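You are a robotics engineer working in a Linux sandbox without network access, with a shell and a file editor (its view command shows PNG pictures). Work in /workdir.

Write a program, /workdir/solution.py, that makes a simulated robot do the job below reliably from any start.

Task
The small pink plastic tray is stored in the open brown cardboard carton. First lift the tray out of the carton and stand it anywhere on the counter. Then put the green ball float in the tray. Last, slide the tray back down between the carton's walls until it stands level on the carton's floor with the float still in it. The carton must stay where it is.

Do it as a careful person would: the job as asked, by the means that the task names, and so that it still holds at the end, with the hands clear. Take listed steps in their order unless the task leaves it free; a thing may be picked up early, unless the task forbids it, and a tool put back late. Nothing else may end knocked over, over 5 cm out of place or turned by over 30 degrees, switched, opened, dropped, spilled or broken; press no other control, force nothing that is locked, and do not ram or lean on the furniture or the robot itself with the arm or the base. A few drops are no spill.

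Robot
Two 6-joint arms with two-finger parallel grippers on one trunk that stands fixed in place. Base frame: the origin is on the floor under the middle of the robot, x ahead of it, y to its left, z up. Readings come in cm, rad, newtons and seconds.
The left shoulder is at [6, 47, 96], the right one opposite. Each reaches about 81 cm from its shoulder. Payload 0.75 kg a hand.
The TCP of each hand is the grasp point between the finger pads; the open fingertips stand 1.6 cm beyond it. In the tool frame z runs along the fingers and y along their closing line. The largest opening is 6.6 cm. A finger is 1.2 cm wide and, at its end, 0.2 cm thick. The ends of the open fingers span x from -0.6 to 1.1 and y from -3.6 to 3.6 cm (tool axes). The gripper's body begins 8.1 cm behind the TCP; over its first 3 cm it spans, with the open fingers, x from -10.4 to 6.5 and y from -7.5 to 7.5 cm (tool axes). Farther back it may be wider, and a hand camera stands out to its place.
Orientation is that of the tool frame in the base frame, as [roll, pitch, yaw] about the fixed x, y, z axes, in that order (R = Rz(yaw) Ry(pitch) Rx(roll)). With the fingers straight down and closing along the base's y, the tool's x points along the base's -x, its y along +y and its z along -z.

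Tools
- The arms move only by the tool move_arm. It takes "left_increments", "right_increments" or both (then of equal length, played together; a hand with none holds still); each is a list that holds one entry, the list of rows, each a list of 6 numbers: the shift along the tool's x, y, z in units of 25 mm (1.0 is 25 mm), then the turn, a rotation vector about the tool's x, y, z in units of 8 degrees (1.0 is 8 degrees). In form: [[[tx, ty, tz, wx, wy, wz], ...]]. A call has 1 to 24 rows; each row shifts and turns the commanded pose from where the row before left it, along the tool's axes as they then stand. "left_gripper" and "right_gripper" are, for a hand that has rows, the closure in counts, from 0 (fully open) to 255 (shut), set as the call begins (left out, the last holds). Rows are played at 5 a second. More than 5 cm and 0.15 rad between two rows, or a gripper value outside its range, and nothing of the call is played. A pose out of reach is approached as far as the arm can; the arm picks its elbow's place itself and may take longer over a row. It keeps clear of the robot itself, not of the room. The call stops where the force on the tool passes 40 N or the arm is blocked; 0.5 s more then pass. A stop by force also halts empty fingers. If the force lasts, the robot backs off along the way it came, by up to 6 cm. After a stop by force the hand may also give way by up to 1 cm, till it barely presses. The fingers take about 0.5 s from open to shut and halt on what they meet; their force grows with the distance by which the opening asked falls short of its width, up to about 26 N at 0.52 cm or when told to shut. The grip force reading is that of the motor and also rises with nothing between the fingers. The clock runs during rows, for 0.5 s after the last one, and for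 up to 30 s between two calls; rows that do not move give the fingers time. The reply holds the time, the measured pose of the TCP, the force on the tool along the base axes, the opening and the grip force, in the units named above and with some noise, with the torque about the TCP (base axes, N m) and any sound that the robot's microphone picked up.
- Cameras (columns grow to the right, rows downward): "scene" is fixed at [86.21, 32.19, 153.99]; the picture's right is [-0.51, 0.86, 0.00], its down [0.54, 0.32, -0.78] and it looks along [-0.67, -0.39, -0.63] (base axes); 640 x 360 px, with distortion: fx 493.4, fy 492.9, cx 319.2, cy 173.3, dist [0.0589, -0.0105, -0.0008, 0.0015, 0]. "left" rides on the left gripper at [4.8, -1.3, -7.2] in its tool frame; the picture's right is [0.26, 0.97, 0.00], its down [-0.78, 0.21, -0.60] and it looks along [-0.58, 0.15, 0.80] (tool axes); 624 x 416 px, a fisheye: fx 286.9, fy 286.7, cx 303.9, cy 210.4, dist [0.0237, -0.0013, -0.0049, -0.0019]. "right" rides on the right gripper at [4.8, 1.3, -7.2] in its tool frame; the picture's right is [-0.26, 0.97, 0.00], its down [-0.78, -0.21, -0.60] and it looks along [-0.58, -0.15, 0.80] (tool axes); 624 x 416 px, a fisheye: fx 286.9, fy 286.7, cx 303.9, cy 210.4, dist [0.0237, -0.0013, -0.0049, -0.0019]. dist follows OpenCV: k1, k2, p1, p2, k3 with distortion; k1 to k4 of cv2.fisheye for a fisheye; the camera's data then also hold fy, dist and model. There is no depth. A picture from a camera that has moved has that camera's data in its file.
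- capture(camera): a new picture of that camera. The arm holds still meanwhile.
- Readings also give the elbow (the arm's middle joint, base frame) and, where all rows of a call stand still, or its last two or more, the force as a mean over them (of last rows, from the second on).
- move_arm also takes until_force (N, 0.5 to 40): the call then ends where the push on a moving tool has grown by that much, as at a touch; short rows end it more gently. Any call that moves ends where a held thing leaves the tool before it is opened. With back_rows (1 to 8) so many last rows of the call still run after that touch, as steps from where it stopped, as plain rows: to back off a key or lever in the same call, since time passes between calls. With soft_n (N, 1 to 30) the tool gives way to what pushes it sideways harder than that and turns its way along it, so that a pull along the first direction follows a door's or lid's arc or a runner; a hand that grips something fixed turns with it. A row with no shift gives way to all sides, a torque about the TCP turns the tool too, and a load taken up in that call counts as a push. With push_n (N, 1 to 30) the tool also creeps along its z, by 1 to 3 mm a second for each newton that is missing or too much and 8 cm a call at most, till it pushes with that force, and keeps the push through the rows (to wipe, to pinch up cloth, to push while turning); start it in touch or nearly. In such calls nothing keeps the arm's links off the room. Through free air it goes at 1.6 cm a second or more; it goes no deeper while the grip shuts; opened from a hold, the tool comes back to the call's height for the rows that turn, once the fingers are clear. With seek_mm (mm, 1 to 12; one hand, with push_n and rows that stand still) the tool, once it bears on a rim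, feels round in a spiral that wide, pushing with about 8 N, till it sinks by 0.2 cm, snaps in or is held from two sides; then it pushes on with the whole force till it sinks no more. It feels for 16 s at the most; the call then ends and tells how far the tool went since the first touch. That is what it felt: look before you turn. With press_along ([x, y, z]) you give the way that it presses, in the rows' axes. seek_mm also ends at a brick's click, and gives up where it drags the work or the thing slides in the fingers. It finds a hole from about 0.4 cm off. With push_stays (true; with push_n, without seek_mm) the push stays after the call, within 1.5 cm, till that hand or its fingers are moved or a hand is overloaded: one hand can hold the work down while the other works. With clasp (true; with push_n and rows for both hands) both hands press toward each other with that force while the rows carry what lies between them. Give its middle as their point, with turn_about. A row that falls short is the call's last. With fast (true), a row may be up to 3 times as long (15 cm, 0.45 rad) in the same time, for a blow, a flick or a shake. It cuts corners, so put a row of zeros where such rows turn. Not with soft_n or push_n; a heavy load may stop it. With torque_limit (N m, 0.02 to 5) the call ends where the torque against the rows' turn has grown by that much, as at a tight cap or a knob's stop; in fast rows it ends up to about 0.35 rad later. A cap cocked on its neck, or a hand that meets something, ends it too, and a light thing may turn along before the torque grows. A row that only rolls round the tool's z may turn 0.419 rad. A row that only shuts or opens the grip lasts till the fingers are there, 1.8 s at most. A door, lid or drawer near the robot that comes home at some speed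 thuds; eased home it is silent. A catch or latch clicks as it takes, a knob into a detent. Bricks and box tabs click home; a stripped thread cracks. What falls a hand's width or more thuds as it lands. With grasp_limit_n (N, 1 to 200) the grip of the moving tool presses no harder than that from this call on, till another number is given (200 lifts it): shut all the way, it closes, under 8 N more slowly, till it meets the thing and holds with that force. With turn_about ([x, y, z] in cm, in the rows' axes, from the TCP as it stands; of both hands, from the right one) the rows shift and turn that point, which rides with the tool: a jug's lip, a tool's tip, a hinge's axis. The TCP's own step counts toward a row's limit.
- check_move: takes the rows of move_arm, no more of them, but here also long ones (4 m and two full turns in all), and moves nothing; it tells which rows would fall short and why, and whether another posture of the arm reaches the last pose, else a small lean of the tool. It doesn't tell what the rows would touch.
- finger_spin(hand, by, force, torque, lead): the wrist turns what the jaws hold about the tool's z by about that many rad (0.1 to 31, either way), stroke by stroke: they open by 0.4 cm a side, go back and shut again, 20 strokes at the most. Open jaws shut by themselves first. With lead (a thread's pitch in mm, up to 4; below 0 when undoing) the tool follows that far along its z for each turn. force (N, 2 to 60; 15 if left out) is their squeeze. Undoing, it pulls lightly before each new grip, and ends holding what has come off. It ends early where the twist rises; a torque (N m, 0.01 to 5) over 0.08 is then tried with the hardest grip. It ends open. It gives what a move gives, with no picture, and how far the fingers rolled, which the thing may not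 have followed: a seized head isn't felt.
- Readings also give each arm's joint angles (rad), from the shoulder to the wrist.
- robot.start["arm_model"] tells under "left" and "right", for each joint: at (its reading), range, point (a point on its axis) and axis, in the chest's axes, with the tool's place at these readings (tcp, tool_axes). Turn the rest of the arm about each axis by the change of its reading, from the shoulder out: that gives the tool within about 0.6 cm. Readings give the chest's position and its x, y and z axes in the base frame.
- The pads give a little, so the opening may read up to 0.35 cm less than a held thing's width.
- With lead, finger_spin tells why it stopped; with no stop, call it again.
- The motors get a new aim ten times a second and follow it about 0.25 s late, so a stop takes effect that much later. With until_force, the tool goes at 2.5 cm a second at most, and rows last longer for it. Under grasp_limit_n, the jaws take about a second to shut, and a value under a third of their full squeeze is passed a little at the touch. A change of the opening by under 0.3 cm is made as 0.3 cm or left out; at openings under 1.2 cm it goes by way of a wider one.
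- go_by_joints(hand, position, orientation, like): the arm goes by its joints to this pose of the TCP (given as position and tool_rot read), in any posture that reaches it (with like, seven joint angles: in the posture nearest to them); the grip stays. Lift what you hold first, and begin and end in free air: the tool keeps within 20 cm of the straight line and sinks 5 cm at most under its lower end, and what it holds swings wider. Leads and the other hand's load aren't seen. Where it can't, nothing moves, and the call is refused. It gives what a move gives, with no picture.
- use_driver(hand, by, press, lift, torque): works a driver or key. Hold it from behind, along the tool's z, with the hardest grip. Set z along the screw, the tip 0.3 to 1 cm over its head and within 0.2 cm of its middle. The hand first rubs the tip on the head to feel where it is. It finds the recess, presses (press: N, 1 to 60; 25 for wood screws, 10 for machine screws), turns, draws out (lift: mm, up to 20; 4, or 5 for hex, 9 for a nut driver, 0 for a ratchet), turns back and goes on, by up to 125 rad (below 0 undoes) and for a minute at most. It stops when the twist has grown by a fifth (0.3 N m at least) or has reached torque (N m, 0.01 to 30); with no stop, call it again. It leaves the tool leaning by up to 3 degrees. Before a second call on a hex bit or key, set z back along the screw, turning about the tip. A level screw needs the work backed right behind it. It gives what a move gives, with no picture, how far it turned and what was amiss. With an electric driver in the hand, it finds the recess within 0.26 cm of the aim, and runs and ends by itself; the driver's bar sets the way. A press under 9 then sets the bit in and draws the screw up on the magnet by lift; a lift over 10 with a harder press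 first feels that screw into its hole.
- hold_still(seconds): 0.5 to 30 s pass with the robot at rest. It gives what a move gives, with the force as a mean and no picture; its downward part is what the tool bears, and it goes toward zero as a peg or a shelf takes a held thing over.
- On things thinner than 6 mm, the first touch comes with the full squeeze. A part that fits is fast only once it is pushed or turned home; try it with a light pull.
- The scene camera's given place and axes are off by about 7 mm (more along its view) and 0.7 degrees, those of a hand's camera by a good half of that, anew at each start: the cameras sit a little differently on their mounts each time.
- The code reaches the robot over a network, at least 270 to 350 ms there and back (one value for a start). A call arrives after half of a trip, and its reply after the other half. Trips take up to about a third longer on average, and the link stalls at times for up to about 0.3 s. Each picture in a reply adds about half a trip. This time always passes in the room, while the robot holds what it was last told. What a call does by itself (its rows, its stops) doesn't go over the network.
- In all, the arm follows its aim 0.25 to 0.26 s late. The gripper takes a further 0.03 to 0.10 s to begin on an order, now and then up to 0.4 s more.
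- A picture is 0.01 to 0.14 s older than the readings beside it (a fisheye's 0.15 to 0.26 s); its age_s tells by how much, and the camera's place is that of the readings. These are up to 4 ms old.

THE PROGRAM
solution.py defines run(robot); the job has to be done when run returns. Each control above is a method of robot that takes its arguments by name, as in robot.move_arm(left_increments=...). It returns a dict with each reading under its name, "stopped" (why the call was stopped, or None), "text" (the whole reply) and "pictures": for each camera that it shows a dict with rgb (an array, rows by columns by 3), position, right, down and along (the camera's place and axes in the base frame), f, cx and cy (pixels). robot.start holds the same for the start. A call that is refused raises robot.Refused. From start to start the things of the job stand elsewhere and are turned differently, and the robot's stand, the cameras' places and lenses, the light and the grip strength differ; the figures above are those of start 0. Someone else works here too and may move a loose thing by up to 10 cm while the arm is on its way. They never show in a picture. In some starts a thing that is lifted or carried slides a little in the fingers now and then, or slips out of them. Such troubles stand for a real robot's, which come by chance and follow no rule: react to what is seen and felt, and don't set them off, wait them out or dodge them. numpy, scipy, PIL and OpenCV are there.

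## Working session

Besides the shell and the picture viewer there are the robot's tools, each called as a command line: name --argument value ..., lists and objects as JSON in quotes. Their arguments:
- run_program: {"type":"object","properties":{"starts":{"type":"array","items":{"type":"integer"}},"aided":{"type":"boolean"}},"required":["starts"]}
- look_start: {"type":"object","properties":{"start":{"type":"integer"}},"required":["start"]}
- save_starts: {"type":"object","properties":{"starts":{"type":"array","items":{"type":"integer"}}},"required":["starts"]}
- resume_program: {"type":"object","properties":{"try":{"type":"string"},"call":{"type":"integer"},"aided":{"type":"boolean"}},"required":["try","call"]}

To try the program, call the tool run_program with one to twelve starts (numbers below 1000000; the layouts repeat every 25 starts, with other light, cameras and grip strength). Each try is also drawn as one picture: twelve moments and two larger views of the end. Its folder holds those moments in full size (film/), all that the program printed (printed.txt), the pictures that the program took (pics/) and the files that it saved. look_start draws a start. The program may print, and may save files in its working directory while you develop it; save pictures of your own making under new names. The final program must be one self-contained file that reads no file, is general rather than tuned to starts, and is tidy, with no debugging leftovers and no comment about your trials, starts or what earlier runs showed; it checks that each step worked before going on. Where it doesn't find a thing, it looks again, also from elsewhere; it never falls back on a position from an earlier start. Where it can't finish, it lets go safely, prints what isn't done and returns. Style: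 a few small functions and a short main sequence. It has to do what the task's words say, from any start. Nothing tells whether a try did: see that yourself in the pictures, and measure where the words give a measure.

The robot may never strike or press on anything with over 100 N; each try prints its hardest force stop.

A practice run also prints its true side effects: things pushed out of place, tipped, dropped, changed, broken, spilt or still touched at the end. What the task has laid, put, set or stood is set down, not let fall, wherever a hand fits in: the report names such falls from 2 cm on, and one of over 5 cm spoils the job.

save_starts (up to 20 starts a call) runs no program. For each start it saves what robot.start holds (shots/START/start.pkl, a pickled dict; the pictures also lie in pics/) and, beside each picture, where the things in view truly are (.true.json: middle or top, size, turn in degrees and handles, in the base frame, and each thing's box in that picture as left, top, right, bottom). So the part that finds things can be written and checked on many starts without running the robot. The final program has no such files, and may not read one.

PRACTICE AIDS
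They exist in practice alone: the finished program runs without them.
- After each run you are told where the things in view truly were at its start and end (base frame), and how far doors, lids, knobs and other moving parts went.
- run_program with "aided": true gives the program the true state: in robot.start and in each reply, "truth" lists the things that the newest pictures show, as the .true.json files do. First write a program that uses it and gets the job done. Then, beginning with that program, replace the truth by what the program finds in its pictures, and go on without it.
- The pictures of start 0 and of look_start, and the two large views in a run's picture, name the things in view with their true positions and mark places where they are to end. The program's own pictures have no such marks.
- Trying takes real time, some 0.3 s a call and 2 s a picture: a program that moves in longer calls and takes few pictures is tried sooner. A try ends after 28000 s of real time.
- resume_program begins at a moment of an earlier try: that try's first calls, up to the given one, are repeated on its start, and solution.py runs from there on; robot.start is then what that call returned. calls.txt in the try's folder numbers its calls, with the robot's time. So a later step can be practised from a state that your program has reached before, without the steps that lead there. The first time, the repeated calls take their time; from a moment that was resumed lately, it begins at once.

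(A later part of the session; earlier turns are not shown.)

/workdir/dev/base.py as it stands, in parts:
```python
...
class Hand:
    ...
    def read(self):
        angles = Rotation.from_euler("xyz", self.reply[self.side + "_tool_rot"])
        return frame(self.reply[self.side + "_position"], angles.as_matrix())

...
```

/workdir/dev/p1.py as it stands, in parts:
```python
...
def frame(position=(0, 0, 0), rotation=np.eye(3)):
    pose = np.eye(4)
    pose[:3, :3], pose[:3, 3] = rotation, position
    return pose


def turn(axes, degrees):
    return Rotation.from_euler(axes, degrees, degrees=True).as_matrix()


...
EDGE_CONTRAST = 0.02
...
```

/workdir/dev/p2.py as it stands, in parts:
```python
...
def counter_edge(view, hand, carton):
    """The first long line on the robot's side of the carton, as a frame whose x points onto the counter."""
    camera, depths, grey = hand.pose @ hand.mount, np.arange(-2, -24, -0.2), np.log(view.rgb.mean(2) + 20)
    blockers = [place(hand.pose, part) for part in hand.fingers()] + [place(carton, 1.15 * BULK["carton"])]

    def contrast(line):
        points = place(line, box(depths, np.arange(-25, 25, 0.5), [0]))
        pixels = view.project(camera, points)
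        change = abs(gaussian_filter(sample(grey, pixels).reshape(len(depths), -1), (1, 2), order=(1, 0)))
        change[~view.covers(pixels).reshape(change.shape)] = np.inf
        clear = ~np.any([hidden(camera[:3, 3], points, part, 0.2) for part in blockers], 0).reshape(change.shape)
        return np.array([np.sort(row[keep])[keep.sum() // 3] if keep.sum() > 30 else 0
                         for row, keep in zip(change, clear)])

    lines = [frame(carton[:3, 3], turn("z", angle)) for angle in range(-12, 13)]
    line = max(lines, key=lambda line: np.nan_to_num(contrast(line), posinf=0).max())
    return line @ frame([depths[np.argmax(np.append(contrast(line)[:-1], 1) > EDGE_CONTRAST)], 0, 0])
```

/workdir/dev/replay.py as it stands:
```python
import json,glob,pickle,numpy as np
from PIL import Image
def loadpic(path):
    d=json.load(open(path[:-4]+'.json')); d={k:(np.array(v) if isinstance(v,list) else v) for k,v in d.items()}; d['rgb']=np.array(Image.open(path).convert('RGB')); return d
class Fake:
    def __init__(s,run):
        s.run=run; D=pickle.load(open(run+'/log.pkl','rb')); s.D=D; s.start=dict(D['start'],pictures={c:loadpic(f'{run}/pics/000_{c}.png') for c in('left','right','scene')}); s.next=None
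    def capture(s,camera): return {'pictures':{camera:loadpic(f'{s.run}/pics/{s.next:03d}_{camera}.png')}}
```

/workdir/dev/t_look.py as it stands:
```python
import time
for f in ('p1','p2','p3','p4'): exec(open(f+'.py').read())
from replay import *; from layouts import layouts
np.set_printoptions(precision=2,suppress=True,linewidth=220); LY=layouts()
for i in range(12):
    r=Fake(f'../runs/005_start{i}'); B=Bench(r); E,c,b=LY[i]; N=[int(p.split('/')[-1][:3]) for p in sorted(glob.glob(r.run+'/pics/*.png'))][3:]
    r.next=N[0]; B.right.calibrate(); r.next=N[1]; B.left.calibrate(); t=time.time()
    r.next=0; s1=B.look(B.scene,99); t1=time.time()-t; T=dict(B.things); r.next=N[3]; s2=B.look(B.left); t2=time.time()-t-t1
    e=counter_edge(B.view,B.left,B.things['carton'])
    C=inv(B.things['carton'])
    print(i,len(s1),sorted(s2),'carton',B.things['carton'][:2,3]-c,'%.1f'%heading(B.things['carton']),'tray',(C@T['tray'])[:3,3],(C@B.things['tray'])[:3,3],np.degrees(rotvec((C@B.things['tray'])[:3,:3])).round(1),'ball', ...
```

```bash
cd /workdir/dev; cat ../runs/006_start0/printed.txt; cat ../runs/006_start1/trace.txt; python - <<'E'
s=open('p2.py').read()
s=s[:s.index("    lines = [frame(carton[:3, 3], turn")]+'''    lines = [frame(carton[:3, 3], turn("z", angle)) for angle in range(-10, 11)]
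    contrasts = np.array([np.append(contrast(line)[:-1], 1) for line in lines])
    first = np.argmax(contrasts.max(0) > 1.4 * EDGE_CONTRAST)
    best = contrasts[:, first:first + 12].max(1).argmax()
    return lines[best] @ frame([depths[np.argmax(contrasts[best] > EDGE_CONTRAST)], 0, 0])
'''
s=s.replace("= np.inf\n        clear","= 1\n        clear")
open('p2.py','w').write(s)
E
python t_look.py | sed 's/.*edge/edge/'
```

```text
== survey
[1] look scene off [0.06 0.11 2.71] [ 0.3 -0.1  0.1] edge None
      carton seen [(10, 122), (117, 118), 12, (117, 118)] [44.67  5.25 92.  ] -0.6
      tray   seen [(40, 40), (40, 40), 6, (40, 40)] [-0.13 -0.24  2.03] yaw 0.1 tilt 0.1  ERR [-0.13 -0.24 -0.17] true yaw 0.0 tilt 0
      ball   seen [(55, 55), (15, 54)] [  2.59 -18.1    2.23]  ERR [-0.01 -0.4   0.13]
[2] go right x1 [ 31.99 -30.55 111.97] az 0 lean 0 err [ 0.02 -0.18  0.01] spare 13.2 open 6.59
[4] go left x1 [ 31.99  30.55 111.97] az 0 lean 0 err [-0.01  0.01 -0.04] spare 13.2 open 6.59
== stand_tray
[7] go left x2 [ 31.     8.25 110.  ] az 0 lean 0 err [-0.05 -0.25 -0.37] spare 3.3 open 6.59
[8] look left off [-1.54 -1.32  0.05] [-0.3 -0.6  2.2] edge None
      carton seen [(147, 148)] [44.67  5.25 92.  ] -0.6
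      tray   seen [(76, 76)] [-0.17 -0.05  2.37] yaw -0.5 tilt 0.4  ERR [-0.17 -0.05  0.17] true yaw 0.0 tilt 0
      ball   ---- [(0, 0), (0, 0)]
== pick_up tray
[9] grip left 1.6 -> 1.6
== approach tray
[10] go left x1 [ 39.54   9.7  104.03] az -2 lean 30 err [-0.05  0.1  -0.05] spare 10.1 open 1.6
[11] look left off [-1.28 -1.62  0.12] [-0.3  0.1  2.1] edge -22.3
      carton seen [(116, 116)] [44.67  5.25 92.  ] -0.6
      tray   seen [(118, 118)] [-0.06 -0.04  2.25] yaw -0.1 tilt 0.1  ERR [-0.06 -0.04  0.05] true yaw 0.0 tilt 0
      ball   seen [(35, 40)] [  3.23 -18.6    1.87]  ERR [ 0.63 -0.9  -0.23]
[12] go left x1 [42.38  9.61 99.17] az -1 lean 30 err [0.02 0.12 0.04] spare 11.2 open 1.6
[13] look left off [-1.23 -1.59  0.08] [-0.1  0.1  2. ] edge -22.3
      carton seen [(86, 94)] [44.67  5.25 92.  ] -0.6
      tray   seen [(69, 70)] [ 0.   -0.01  2.22] yaw -0.1 tilt 0.2  ERR [ 0.   -0.01  0.02] true yaw 0.0 tilt 0
      ball   ---- [(0, 0), (0, 0)]
[14] go left x1 [44.19  9.58 96.11] az -1 lean 30 err [-0.   -0.07  0.1 ] spare 11.2 open 1.6
[15] grip left 0 -> 0.27
[16] go left x1 [44.29  9.42 98.23] az -1 lean 30 err [-0.11  0.   -0.52] spare 10.3 open 0.27
[17] look left off [-1.29 -1.75  0.1 ] [-0.7 -0.1  2.6] edge -22.3
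      carton seen [(89, 89)] [44.67  5.25 92.  ] -0.6
      tray   seen [(58, 62)] [-0.23 -0.25  3.84] yaw 0.5 tilt 0.7 inhand [ 1.64 -4.31  3.46] [-0.1 -0.2 -0.5]  ERR [-0.23 -0.05  0.04] true yaw 0.0 tilt 1
      ball   ---- [(0, 0), (0, 0)]
== approach carton
[18] go left x1 [ 44.19   9.28 103.  ] az 1 lean 30 err [-0.07 -0.02 -0.24] spare 8.1 open 0.27
[20] go left x2 [ 28.53   8.7  103.  ] az 20 lean 30 err [-0.2  -0.01  0.  ] spare 11.9 open 0.27
[21] look left off [-1.29 -1.75  0.1 ] [-0.7 -0.1  2.6] edge -22.3
      carton ---- [(0, 35), (0, 35), 8, (0, 32)]
      tray   seen [(141, 160)] [-14.5   -0.52   8.93] yaw 19.7 tilt 0.4 inhand [ 1.57 -4.27  3.58] [ 0.7 -0.3 -0. ]  ERR [-0.2  -0.12 -0.17] true yaw 20.0 tilt 1
      ball   ---- [(4, 4), (4, 4), 3, (5, 5)]
[22] go left x1 [28.4   8.56 97.13] az 21 lean 30 err [0.09 0.06 0.12] spare 14.2 open 0.27
[23] look left off [-1.22 -1.65  0.19] [ 0.3 -0.2  1.8] edge -22.3
      carton seen [(16, 17)] [44.67  5.25 92.  ] -0.6
      tray   seen [(140, 159)] [-14.12  -0.46   3.28] yaw 20.8 tilt 1.9 inhand [ 1.57 -4.27  3.58] [ 1. -0.  0.]  ERR [-0.12  0.04 -0.02] true yaw 21.0 tilt 1
      ball   ---- [(0, 0), (0, 0)]
[24] go left x1 [28.38  8.54 95.65] az 22 lean 30 err [0.   0.05 0.13] spare 14.3 open 0.29
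== let_go
[25] grip left 1.4 -> 1.39
[26] go left x1 [ 25.13   7.28 101.87] az 22 lean 30 err [-0.12 -0.22 -0.21] spare 11.5 open 1.39
[27] grip left 4 -> 3.99
[28] look left off [-1.46 -1.52  0.14] [-0.  -0.5  1.8] edge -22.3
      carton seen [(81, 81)] [44.67  5.25 92.  ] -0.6
      tray   seen [(187, 203)] [-14.5   -0.6    1.73] yaw 21.3 tilt 0.8  ERR [-0.2  -0.   -0.07] true yaw 21.0 tilt 0
      ball   ---- [(0, 0), (0, 0), 3, (0, 0)]
[30] go left x2 [ 31.99  30.55 111.97] az 0 lean 0 err [ 0.41  0.05 -0.58] spare 12.9 open 3.99
== fill_tray
== pick_up ball
[31] grip right 6.6 -> 6.59
== approach ball
[33] go right x2 [ 44.26 -16.17 102.15] az 39 lean 30 err [0.04 0.13 0.19] spare 14.9 open 6.59
[34] look right off [-1.44 -0.51 -0.32] [-1.8 -2.1  6.3] edge -22.3
      carton seen [(77, 77)] [44.67  5.25 92.  ] -0.6
      tray   ---- [(15, 16), (15, 16)]
      ball   seen [(95, 95)] [  2.8  -16.7    1.36]  ERR [ 0.2   1.   -0.74]
[35] go right x1 [ 43.29 -14.71 102.86] az 39 lean 30 err [ 0.06 -0.14  0.03] spare 12.3 open 6.59
[36] look right off [-1.95 -1.61  0.72] [-1.1 -2.1  6.2] edge -22.3
      carton seen [(93, 93)] [44.67  5.25 92.  ] -0.6
      tray   seen [(21, 21)] [-14.51  -0.53   1.71] yaw 22.0 tilt 0.8  ERR [-0.21  0.07 -0.09] true yaw 21.0 tilt 0
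      ball   seen [(99, 99)] [  2.28 -18.08   2.74]  ERR [-0.32 -0.38  0.64]
[37] go right x1 [ 45.45 -13.92  98.26] az 39 lean 30 err [-0.16  0.19 -0.03] spare 11.9 open 6.59
[38] look right off [-1.9  -1.71  0.59] [-0.9 -2.5  6.8] edge -22.3
      carton seen [(70, 70)] [44.67  5.25 92.  ] -0.6
      tray   ---- [(0, 0), (0, 0)]
      ball   seen [(135, 136)] [  2.25 -17.99   2.47]  ERR [-0.35 -0.29  0.37]
[39] go right x1 [ 46.78 -12.73  94.96] az 39 lean 30 err [ 0.03 -0.17  0.  ] spare 11.3 open 6.59
[40] grip right 0 -> 4.05
[41] go right x1 [ 47.   -12.83  96.97] az 38 lean 30 err [-0.18  0.12 -0.3 ] spare 10.5 open 4.05
[42] look right off [-1.87 -1.7   0.59] [-0.9 -2.4  6.8] edge -22.3
      carton seen [(50, 50)] [44.67  5.25 92.  ] -0.6
      tray   ---- [(0, 0), (0, 0)]
      ball   seen [(160, 163)] [  2.26 -18.03   4.13] inhand [0.41 0.05 0.42] [0. 0. 0.]  ERR [-0.34 -0.23  0.23]
== approach tray
[43] go right x1 [ 46.9  -12.73 101.5 ] az 39 lean 29 err [-0.06  0.05 -0.01] spare 8.4 open 4.05
[44] go right x1 [ 31.04   3.   101.5 ] az 14 lean 30 err [ 0.05 -0.19  0.25] spare 3.0 open 4.05
[45] look right off [-2.36 -1.15  0.2 ] [-2.8 -0.1  5.6] edge -22.3
      carton seen [(14, 87), (67, 80), 8, (19, 93)] [44.67  5.25 92.  ] -0.6
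      tray   seen [(140, 145)] [-14.5   -0.56   1.69] yaw 20.9 tilt 0.8  ERR [-0.2   0.04 -0.11] true yaw 21.0 tilt 0
      ball   seen [(164, 164)] [-14.13  -2.03   8.79] inhand [0.39 0.03 0.44] [0. 0. 0.]  ERR [-0.53 -0.03  0.19]
[47] go right x2 [ 30.98   2.97 101.37] az 12 lean 30 err [-0.12 -0.05 -0.37] spare 3.1 open 4.05
[48] look right off [-2.37 -1.09  0.26] [-2.5  0.3  5.8] edge -22.3
      carton seen [(84, 86)] [44.67  5.25 92.  ] -0.6
      tray   seen [(137, 143)] [-14.53  -0.5    1.77] yaw 20.7 tilt 0.6  ERR [-0.23  0.1  -0.03] true yaw 21.0 tilt 0
      ball   seen [(163, 164)] [-13.84  -2.44   8.47] inhand [0.38 0.02 0.45] [0. 0. 0.]  ERR [-0.54  0.06  0.27]
[50] go right x2 [30.94  3.03 96.06] az 12 lean 30 err [-0.06  0.03  0.16] spare 5.0 open 4.05
[51] look right off [-2.39 -1.15  0.16] [-2.5  0.6  6.4] edge -22.3
      carton seen [(41, 52), (41, 52)] [44.67  5.25 92.  ] -0.6
      tray   seen [(123, 139)] [-14.51  -0.54   1.76] yaw 20.6 tilt 0.5  ERR [-0.21  0.06 -0.04] true yaw 21.0 tilt 0
      ball   seen [(124, 163), (128, 164)] [-13.73  -2.43   3.49] inhand [ 0.29 -0.03  0.53] [0. 0. 0.]  ERR [-0.33 -0.03  0.19]
[52] go right x1 [30.81  3.   94.58] az 12 lean 30 err [0.05 0.19 0.7 ] spare 5.5 open 4.07
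== let_go
[53] grip right 4.9 -> 4.85
[54] go right x1 [ 27.29   2.34 100.63] az 12 lean 30 err [-0.07  0.14 -0.14] spare 5.2 open 4.85
[55] grip right 6.6 -> 6.55
[56] look right off [-2.54 -0.94  0.23] [-2.4  0.6  6.1] edge -22.3
      carton seen [(119, 124)] [44.67  5.25 92.  ] -0.6
      tray   seen [(174, 193)] [-14.66  -0.5    1.8 ] yaw 19.7 tilt 0.7  ERR [-0.26  0.2   0.  ] true yaw 20.0 tilt 0
      ball   seen [(100, 104)] [-13.8   -2.21   2.74]  ERR [-0.3   0.09  0.24]
[58] go right x2 [ 31.99 -30.55 111.97] az 0 lean 0 err [-0.04 -0.17 -0.23] spare 11.5 open 6.55
== return_tray
== pick_up tray
[59] grip left 1.6 -> 1.6
== approach tray
[61] go left x2 [ 23.73   7.4  103.42] az 18 lean 31 err [-0.12 -0.05 -0.18] spare 11.6 open 1.6
[62] look left off [-1.38 -1.54  0.26] [-0.1 -0.1  1.8] edge -22.3
      carton seen [(63, 64)] [44.67  5.25 92.  ] -0.6
      tray   seen [(165, 179)] [-14.6   -0.68   1.82] yaw 20.4 tilt 0.3  ERR [-0.2   0.02  0.02] true yaw 20.0 tilt 0
      ball   seen [(95, 100)] [-13.81  -2.38   2.83]  ERR [-0.31 -0.08  0.33]
[63] go left x1 [26.4   8.06 98.72] az 19 lean 30 err [0.1  0.14 0.08] spare 13.7 open 1.6
[64] look left off [-1.45 -1.81  0.3 ] [-0.8 -0.2  1.6] edge -22.3
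      carton seen [(36, 36)] [44.67  5.25 92.  ] -0.6
      tray   seen [(156, 179)] [-14.62  -0.83   1.82] yaw 21.3 tilt 0.7  ERR [-0.22 -0.13  0.02] true yaw 20.0 tilt 0
      ball   seen [(67, 80), (66, 79), 3, (64, 77)] [-13.86  -2.51   2.86]  ERR [-0.36 -0.21  0.36]
[65] go left x1 [28.    8.4  95.76] az 22 lean 30 err [-0.05 -0.06  0.02] spare 14.8 open 1.6
[66] grip left 0 -> 0.27
[67] go left x1 [27.97  8.37 97.68] az 21 lean 31 err [-0.07 -0.14 -0.1 ] spare 14.2 open 0.27
[68] look left off [-1.45 -1.81  0.3 ] [-0.8 -0.2  1.6] edge -22.3
      carton ---- [(11, 11), (11, 11), 8, (13, 18)]
      tray   seen [(132, 152)] [-14.68  -0.88   3.72] yaw 20.8 tilt 0.5 inhand [ 1.36 -4.26  3.48] [0.9 0.8 0.1]  ERR [-0.28 -0.18  0.02] true yaw 20.0 tilt 1
      ball   seen [(36, 51), (39, 53)] [-12.17  -3.39   3.85] inhand [-0.88 -7.49  2.51] [0. 0. 0.]  ERR [ 1.33 -0.99 -0.55]
== approach carton
[69] go left x1 [ 27.93   8.25 103.  ] az 22 lean 30 err [ 0.   -0.15 -0.03] spare 11.5 open 0.27
[70] go left x1 [ 44.07   9.37 103.  ] az 1 lean 31 err [-0.03 -0.   -0.13] spare 8.5 open 0.27
[71] look left off [-1.31 -1.77  0.36] [-0.6 -0.1  2.2] edge -22.3
      carton seen [(29, 30)] [44.67  5.25 92.  ] -0.6
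      tray   seen [(132, 152)] [ 0.09 -0.11  9.02] yaw -0.9 tilt 1.3 inhand [ 1.38 -4.26  3.48] [1.4 1.  0.2]  ERR [-0.11 -0.11  0.22] true yaw 0.0 tilt 1
      ball   seen [(37, 52), (36, 52)] [ 1.9  -3.77  8.91] inhand [-1.08 -7.9   2.91] [0. 0. 0.]  ERR [ 1.5  -1.87 -0.59]
[72] go left x1 [44.03  9.34 97.38] az 2 lean 31 err [-0.02  0.18  0.02] spare 10.8 open 0.27
[73] look left off [-1.23 -1.67  0.13] [-0.2  0.   2.2] edge -22.3
      carton seen [(85, 85)] [44.67  5.25 92.  ] -0.6
      tray   seen [(44, 47)] [0.09 0.14 3.26] yaw 0.4 tilt 0.0 inhand [ 1.33 -4.28  3.45] [ 0.7  1.  -0.3]  ERR [-0.01  0.04  0.06] true yaw 0.0 tilt 1
      ball   seen [(37, 48), (37, 47)] [ 2.13 -3.69  2.98] inhand [-1.2  -8.11  3.13] [0. 0. 0.]  ERR [ 1.83 -1.89 -0.92]
[74] go left x1 [44.07  9.39 95.79] az 1 lean 31 err [ 0.06 -0.02  0.25] spare 11.4 open 0.27
== let_go
[75] grip left 1.4 -> 1.39
[76] go left x1 [ 40.49   9.3  102.04] az 1 lean 31 err [-0.06 -0.16 -0.39] spare 10.8 open 1.39
[77] grip left 4 -> 3.99
[78] look left off [-1.28 -1.59  0.13] [-0.2 -0.1  2.2] edge -22.3
      carton seen [(120, 130)] [44.67  5.25 92.  ] -0.6
      tray   seen [(93, 99)] [ 0.06 -0.22  2.24] yaw 0.2 tilt 0.3  ERR [-0.04 -0.02  0.04] true yaw 0.0 tilt 0
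      ball   seen [(41, 79), (69, 81)] [ 0.27 -2.12  3.15]  ERR [-0.13 -0.02  0.25]
[80] go left x2 [ 31.99  30.55 111.97] az 0 lean 0 err [ 0.04  0.08 -0.26] spare 13.2 open 3.99
>>> Done: the tray stands in the carton with the ball in it.
cpu 19.0
edge -0.6 -0.3 t 0.5 0.2 0.4
edge -0.6 -0.4 t 0.6 0.2 0.3
edge -0.6 1.0 t 0.5 0.2 0.4
edge -0.6 0.5 t 0.5 0.2 0.3
edge -0.4 1.4 t 0.6 0.2 0.3
edge -1.0 1.6 t 0.4 0.2 0.4
edge -0.6 -0.5 t 0.5 0.3 0.4
edge -0.6 1.4 t 0.5 0.2 0.4
edge -0.4 -0.1 t 0.6 0.2 0.4
edge -0.5 1.1 t 0.7 0.2 0.3
edge -0.4 0.0 t 0.8 0.3 0.4
edge -0.6 -0.4 t 0.6 0.3 0.4
```

View /workdir/runs/006_start1/film.png

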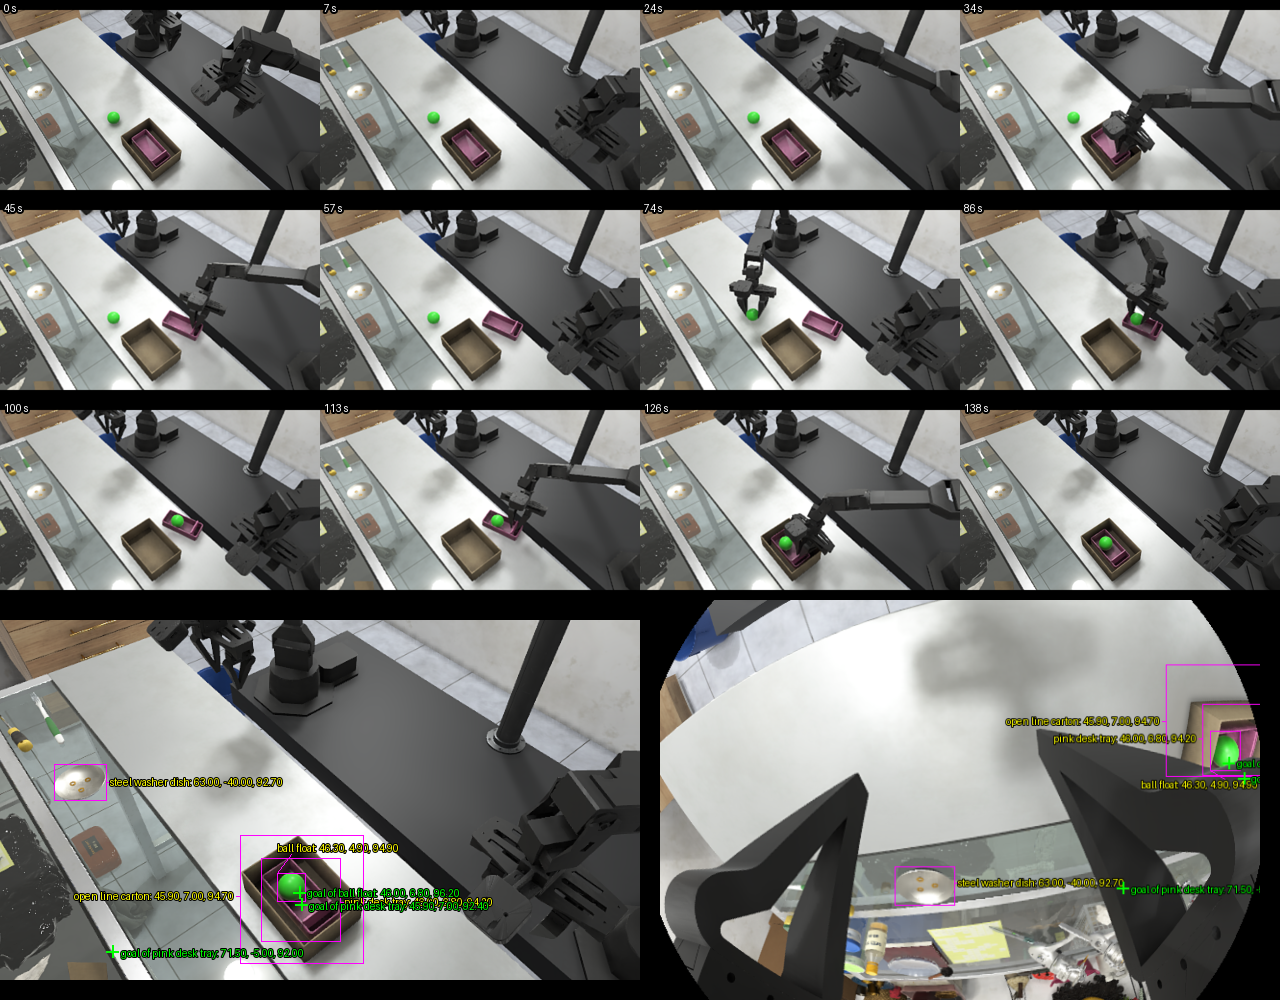

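```bash
cd /workdir/dev; wc -l p*.py harness.py; cat p1.py p2.py
```

```text
  263 p1.py
   73 p2.py
  133 p3.py
  314 p4.py
   61 harness.py
  844 total
"""Lift the tray out of the carton, put the ball float in it, and put it back.

Lengths are in cm. A pose is a 4 x 4 matrix in the base frame. The joint
readings miss the true hand by degrees, so every picture of a hand camera is
used to fit the hand and the things together, by their outlines.
"""
import itertools

import cv2
import numpy as np
from numpy.linalg import inv, norm
from scipy.ndimage import gaussian_filter, gaussian_filter1d, map_coordinates
from scipy.spatial import ConvexHull
from scipy.spatial.transform import Rotation


# ---------------------------------------------------------------- geometry

def frame(position=(0, 0, 0), rotation=np.eye(3)):
    pose = np.eye(4)
    pose[:3, :3], pose[:3, 3] = rotation, position
    return pose


def turn(axes, degrees):
    return Rotation.from_euler(axes, degrees, degrees=True).as_matrix()


def rotvec(rotation):
    return Rotation.from_matrix(rotation).as_rotvec()


def place(pose, points):
    return np.asarray(points) @ pose[:3, :3].T + pose[:3, 3]


def nudge(pose, step):
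    """The pose shifted by step[:3] and turned about its origin by step[3:]."""
    return frame(pose[:3, 3] + step[:3], cv2.Rodrigues(np.array(step[3:], float))[0] @ pose[:3, :3])


def raised(pose, height):
    return frame([0, 0, height]) @ pose


def heading(pose):
    return np.degrees(np.arctan2(pose[1, 0], pose[0, 0]))


def tilt(pose):
    return np.degrees(np.arccos(pose[2, 2].clip(-1, 1)))


def step_between(a, b):
    return np.r_[b[:3, 3] - a[:3, 3], rotvec(b[:3, :3] @ a[:3, :3].T)]


def leaning(azimuth, lean):
    """Fingers down, leaning toward the azimuth, and closing level across it."""
    return turn("yz", [180 - lean, azimuth])


HALF_TURN = frame(rotation=turn("z", 180))


def box(xs, ys, zs):
    return np.array(list(itertools.product(xs, ys, zs)), float)


def walls(x, y, height, thickness):
    return [part for s in (-1, 1) for part in (box([s * (x - thickness), s * x], [-y, y], [0, height]),
                                               box([-x, x], [s * (y - thickness), s * y], [0, height]))]


def ring(x, y, z, step):
    """Points round a level rectangle."""
    xs, ys = (np.linspace(-half, half, round(2 * half / step) + 1) for half in (x, y))
    return np.vstack([box(xs, [-y, y], [z]), box([-x, x], ys, [z])])


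def gap(points, part):
    """About how far the points lie outside a convex part."""
    planes = np.unique(ConvexHull(part).equations.round(4), axis=0)
    return (points @ planes[:, :3].T + planes[:, 3]).max(-1)


# ------------------------------------------------------------------ shapes
# Each shape is a list of convex parts. The tray's and the carton's origin is
# the middle of the underside, with y along the length.

COUNTER = 92.0
CARTON_HEIGHT, CARTON_FLOOR = 5.5, 0.4
TRAY_RIM, TRAY_FLOOR = 2.75, 0.2
DIVIDER_Y, DIVIDER_TOP = 4.33, 3.6
BALL_RADIUS = 2.1
FULL_OPENING = 6.6
JOINT_PLAY = np.radians([0.15, 1.05, 0, 0.5, 0.3, 0.3, 0.3])

_CORNER = [(2.43 + 0.6 * np.cos(a), 5.93 + 0.6 * np.sin(a)) for a in np.radians([0, 30, 60, 90])]
_SPHERE = np.vstack([turn("yz", [a, b])[:, 2] for a in range(3, 180, 6) for b in range(a, a + 360, 12)])
SHAPES = {
    "carton": [box([-5.75, 5.75], [-8, 8], [0, CARTON_HEIGHT])],
    "tray": [np.vstack([box([inset - x, x - inset], [inset - y, y - inset], [z])
                        for x, y in _CORNER for z, inset in ((0, 0.2), (TRAY_RIM, 0))]),
             box([-2.8, 2.8], [DIVIDER_Y - 0.2, DIVIDER_Y + 0.2], [1, DIVIDER_TOP])],
    "ball": [BALL_RADIUS * _SPHERE],
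}
WALLS = {"carton": walls(5.75, 8, CARTON_HEIGHT, 0.3),
         "tray": walls(3, 6.5, TRAY_RIM, 0.2) + SHAPES["tray"][1:],
         "ball": [1.05 * BALL_RADIUS * _SPHERE[::11]]}
CARTON_SHADE = box([-5, 5], [-7.5, 7.5], [0, 2.4])
FINGER_TIP = np.vstack([box([-0.2, 0.77], [0, 0.25], [1.57]),
                        [[1.86, 2.46, -3.7], [2.0, 0.5, -3.7], [-2.09, 0.52, -3.7], [-1.5, 2.4, -3.7]]])
FINGER_ROOT = np.vstack([box([-2.3, 2.0], [0.3, 2.5], [-3.2]), box([-2.6, 3.1], [0.3, 2.5], [-4.4, -7])])
PALM = [box([-3.5, 3.5], [-7.5, 7.5], [-8.1, -14]), box([-3.5, 6.5], [-3.5, 3.5], [-6.8, -14])]
PAD_X, TIP_Z = 0.29, 1.57

# For keeping clear: each thing as one convex bulk, and as points on its walls.
BULK = {"carton": SHAPES["carton"][0], "tray": box([-3, 3], [-6.5, 6.5], [0, TRAY_RIM]), "ball": WALLS["ball"][0]}
SKIN = {"carton": np.vstack([ring(5.6, 7.85, z, 0.5) for z in (2, 4, CARTON_HEIGHT)]), "ball": BULK["ball"],
        "tray": np.vstack([ring(2.85, 6.35, TRAY_RIM, 0.3), box(np.arange(-2.8, 2.9, 0.4), [DIVIDER_Y], [DIVIDER_TOP])])}
TRAY_OUTLINE = ring(3, 6.5, 2, 1.5)

# For gripping: the width between the pads, the openings before and after, and the squeeze in newtons.
WIDTH = {"tray": 0.3, "ball": 4.1}
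OPEN = {"tray": 1.6, "ball": FULL_OPENING}
RELEASE = {"tray": 1.4, "ball": 4.9}
SQUEEZE = {"tray": 200, "ball": 15}
ROOM = {"carton": 1.0, "ball": 2.2}
HEADROOM, ROUNDS = 1.4, 8
BALL_GRASP = np.array([PAD_X, 0, 0.4])
BALL_SEAT = [0, -2, TRAY_FLOOR + BALL_RADIUS]


def finger_pair(part, opening):
    return [(part + [0, opening / 2, 0]) * [1, side, 1] for side in (-1, 1)]


# ------------------------------------------------------------------ seeing
# How far each thing's pose may be off, and how many pixels to search in each round of a fit.
SLACK = {"carton": [3, 3, 0, 0, 0, 0.3], "tray": [1.5, 1.5, 0.3, 0.03, 0.03, 0.3], "ball": [1.5, 1.5, 0.3, 0, 0, 0]}
NEAR, FAR = (10, 6, 3, 3), (36, 24, 14, 8, 4, 3, 3)
EDGE_CONTRAST = 0.02


class View:
    """A picture, its lens, and how strongly each pixel has each thing's colour."""

    def __init__(self, picture):
        self.lens = picture
        axes = np.column_stack([picture[k] for k in ("right", "down", "along")])
        self.pose = frame(picture["position"], Rotation.from_matrix(axes).as_matrix())
        rgb = picture["rgb"].astype(np.float32)
        top = rgb.max(2)
        grey = rgb[(top > 70) & (top < 250) & (rgb.min(2) > 0.72 * top)]
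        self.rgb = rgb / np.median(grey / grey.mean(1, keepdims=True), 0)
        r, g, b = self.rgb.transpose(2, 0, 1)
        pink, green = ((r + b) / 2 - g).clip(0), (g - np.maximum(r, b)).clip(0)
        brown = 60 * np.log((np.minimum(r, 1.3 * g) + 20) / (b + 20)).clip(0)
        self.colour = {"tray": pink, "ball": green, "carton": brown, "fingers": -40 * np.log(self.rgb.mean(2) + 60)}
        self.patches = {"tray": pink > 0.15 * (top + 20), "ball": green > 0.25 * (top + 20)}
        self.patches["carton"] = self.patches["tray"] | (brown > 12)

    def project(self, camera, points):
        p, k = place(inv(camera), points), self.lens["dist"]
        if self.lens["model"] == "fisheye":
            off_axis = norm(p[:, :2], axis=1, keepdims=True) + 1e-9
            angle = np.arctan2(off_axis, p[:, 2:]).clip(0, 1.5)
            xy = p[:, :2] / off_axis * angle * np.polyval([*k[::-1], 1], angle ** 2)
        else:
            xy = (p[:, :2] / p[:, 2:].clip(1)).clip(-1.5, 1.5)
            r2 = (xy ** 2).sum(1, keepdims=True)
            xy = (xy * (np.polyval([k[4], k[1], k[0], 1], r2) + 2 * (xy @ k[[3, 2]])[:, None])
                  + r2 * k[[3, 2]])
        return xy * [self.lens["f"], self.lens["fy"]] + [self.lens["cx"], self.lens["cy"]]

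    def covers(self, pixels):
        inside = ((pixels > 3) & (pixels < np.array(self.rgb.shape[1::-1]) - 4)).all(1)
        if self.lens["model"] == "fisheye":
            inside &= norm(pixels - [self.lens["cx"], self.lens["cy"]], axis=1) < 1.04 * self.lens["f"]
        return inside


def sample(image, pixels):
    return map_coordinates(image, [pixels[..., 1], pixels[..., 0]], order=1, mode="nearest")


def hidden(eye, points, part, margin, depth=1.0):
    """Which sight lines meet the convex part, up to depth times their length."""
    planes = ConvexHull(part).equations
    start, slope = planes[:, :3] @ eye + planes[:, 3] - margin, (points - eye) @ planes[:, :3].T
    t = -start / np.where(abs(slope) < 1e-9, 1e-9, slope)
    return np.where(slope < 0, t, 0).max(1, initial=0) < np.where(slope >= 0, t, depth).min(1, initial=depth)


def outline(eye, part, per_radian):
    """Points along a convex part's outline as seen from eye, with tangents and outward normals."""
    corners = np.vstack([eye, part])
    hull = ConvexHull(corners)
    found = [np.empty((0, 9))]
    for facet, plane in zip(hull.simplices, hull.equations):
        if 0 in facet:
            a, b = corners[facet[facet > 0]]
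            count = int(np.ceil(per_radian * norm((a - eye) / norm(a - eye) - (b - eye) / norm(b - eye))))
            found += [np.r_[a + (b - a) * (i + 0.5) / count, b - a, plane[:3]] for i in range(count)]
    return np.hsplit(np.vstack(found), 3)


def find_edges(view, camera, colour, parts, blockers, reach):
    """Visible outline points, their normals in the picture, and where the colour ends along these."""
    eye, found = camera[:3, 3], []
    for part in parts:
        points, tangents, normals = outline(eye, part, view.lens["f"] / 3)
        keep = view.covers(view.project(camera, points))
        for other in parts:
            if other is not part:
                keep &= ~hidden(eye, points, other, 0.03, depth=9)
        for blocker in blockers:
            keep &= ~hidden(eye, points, blocker, 0.15)
        found.append(np.hstack([points, tangents, normals])[keep])
    points, tangents, normals = np.hsplit(np.vstack(found), 3)
    pixels = view.project(camera, points)
    across = (view.project(camera, points + 1e-3 * tangents) - pixels) @ [[0, 1], [-1, 0]]
    across *= (across * (view.project(camera, points + 1e-2 * normals) - pixels)).sum(1, keepdims=True)
    across /= norm(across, axis=1, keepdims=True) + 1e-30
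    steps = np.arange(-reach - 2, reach + 2.1, 0.5)
    profile = sample(colour, pixels[:, None] + steps[:, None] * across[:, None])
    fall = -2 * gaussian_filter1d(profile, 2, order=1, mode="nearest")
    best = fall[:, 4:-4].argmax(1) + 4
    before, peak, after = (fall[np.arange(len(best)), best + i] for i in (-1, 0, 1))
    shift = steps[best] + 0.25 * np.clip((after - before) / (2 * peak - before - after + 1e-9), -1, 1)
    return points, across, pixels + shift[:, None] * across, peak > 2.5


def fit(view, mount, poses, slack, name, parts, blockers, reaches):
    """Moves the poses until a shape's outline lies on the picture's edges.

    poses["rig"] carries the camera at mount. slack tells how far each of a
    pose's six freedoms may be off, and blockers(poses) what can hide the shape.
    Returns the poses, and how many outline points match and should be in sight.
    """
    spread = np.concatenate(list(slack.values()))

    def posed(x):
        return {**poses, **{key: nudge(poses[key], step) for key, step in zip(slack, (x * spread).reshape(-1, 6))}}

    def misses(x):
        now = posed(x)
        return ((view.project(now["rig"] @ mount, place(now[name], points)) - edges) * across).sum(1)

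    x = np.zeros(len(spread))
    for reach in reaches:
        now = posed(x)
        points, across, edges, strong = find_edges(view, now["rig"] @ mount, view.colour[name],
                                                   [place(now[name], part) for part in parts], blockers(now), reach)
        points = place(inv(now[name]), points)
        miss, step = misses(x), np.zeros(len(x))
        slope = np.array([misses(x + 1e-3 * e) - miss for e in np.eye(len(x))]).T / 1e-3
        for scale in reach * np.array([1, 0.5, 0.25, 0.25]):
            weighted = slope.T * strong / (1 + ((miss + slope @ step) / scale) ** 2) ** 2 / max(1, reach / 5) ** 2
            step = -np.linalg.solve(weighted @ slope + np.eye(len(x)), weighted @ miss + x)
        x += step
    return posed(x), int((strong & (abs(misses(x)) < 1.5)).sum()), len(points)


def colour_patches(view, camera, name):
    """Where on the counter the patches of a thing's colour and rough size lie."""
    grid = box(np.arange(15, 90, 0.4), np.arange(-70, 70, 0.4), [COUNTER + BALL_RADIUS])
    pixels = view.project(camera, grid)
    mask = (view.covers(pixels) & sample(view.patches[name], pixels)).reshape(-1, 350).astype(np.uint8)
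    count, labels = cv2.connectedComponents(cv2.morphologyEx(mask, cv2.MORPH_CLOSE, np.ones((3, 3))))
    footprint = np.ptp(SHAPES[name][0], axis=0)[:2].prod() / 0.4 ** 2
    patches = [grid[labels.ravel() == i] for i in range(1, count)]
    return [(p.min(0) + p.max(0)) / 2 for p in patches if 0.15 * footprint < len(p) < 4 * footprint]


def divider_ridge(view, camera, tray):
    """How clearly a bright ridge runs where this pose has the divider's top."""
    lines = box(np.linspace(-2, 2, 15), DIVIDER_Y + np.arange(-0.8, 0.81, 0.1), [DIVIDER_TOP])
    pixels = view.project(camera, place(tray, lines))
    profile = np.median(np.log(sample(view.rgb[..., 0], pixels) + 20).reshape(15, -1), axis=0)
    return (profile[5:-5] - np.maximum(profile[:-10], profile[10:])).max() * view.covers(pixels).all()


def locate(view, eye, poses, name, radius):
    """The poses with a thing fitted where it was, or else within radius of there; None if it isn't seen.

    The carton stays put, so its outline serves to correct the camera's pose.
    """
    def blockers(now):
        parts = [place(now["rig"], finger) for finger in eye.fingers()]
        parts += [place(now[other], wall) for other in now.keys() - {name, "rig"} for wall in WALLS[other]]
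        return parts + ([place(now["carton"], CARTON_SHADE)] if name == "tray" and "carton" in now else [])

    def attempt(guess, slack, reaches):
        found, matched, expected = fit(view, eye.mount, {**poses, name: guess}, slack, name, SHAPES[name],
                                       blockers, reaches)
        return matched / expected if matched >= 16 else 0, found

    rig, loose = {"rig": eye.slack} if name == "carton" else {}, {name: SLACK[name]}
    camera, fits = poses["rig"] @ eye.mount, []
    for reaches in (NEAR, FAR) if name in poses else ():
        fits.append(attempt(poses[name], rig or loose, reaches))
        if fits[-1][0] > 0.85:
            return fits[-1][1]
    for middle in colour_patches(view, camera, name) if name not in eye.load else ():
        if name not in poses or norm(middle - poses[name][:3, 3]) < radius:
            guesses = [frame(middle)] if name == "ball" else [
                frame([*middle[:2], COUNTER + (name == "tray") * CARTON_FLOOR / 2], turn("z", yaw)) for yaw in (-60, -30, 0, 30, 60, 90)]
            share, found = max((attempt(guess, {**rig, **loose}, FAR) for guess in guesses), key=lambda f: f[0])
            if name == "tray":
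                found[name] = max(found[name], found[name] @ HALF_TURN, key=lambda p: divider_ridge(view, camera, p))
            fits.append((0.85 * share, found))
    share, found = max(fits, key=lambda f: f[0], default=(0, None))
    return found if share > 0.55 else None


def counter_edge(view, hand, carton):
    """The first long line on the robot's side of the carton, as a frame whose x points onto the counter."""
    camera, depths, grey = hand.pose @ hand.mount, np.arange(-2, -24, -0.2), np.log(view.rgb.mean(2) + 20)
    blockers = [place(hand.pose, part) for part in hand.fingers()] + [place(carton, 1.15 * BULK["carton"])]

    def contrast(line):
        points = place(line, box(depths, np.arange(-25, 25, 0.5), [0]))
        pixels = view.project(camera, points)
        change = abs(gaussian_filter(sample(grey, pixels).reshape(len(depths), -1), (1, 2), order=(1, 0)))
        change[~view.covers(pixels).reshape(change.shape)] = 1
        clear = ~np.any([hidden(camera[:3, 3], points, part, 0.2) for part in blockers], 0).reshape(change.shape)
        return np.array([np.sort(row[keep])[keep.sum() // 3] if keep.sum() > 30 else 0
                         for row, keep in zip(change, clear)])

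    lines = [frame(carton[:3, 3], turn("z", angle)) for angle in range(-10, 11)]
    contrasts = np.array([np.append(contrast(line)[:-1], 1) for line in lines])
    first = np.argmax(contrasts.max(0) > 1.4 * EDGE_CONTRAST)
    best = contrasts[:, first:first + 12].max(1).argmax()
    return lines[best] @ frame([depths[np.argmax(contrasts[best] > EDGE_CONTRAST)], 0, 0])
```

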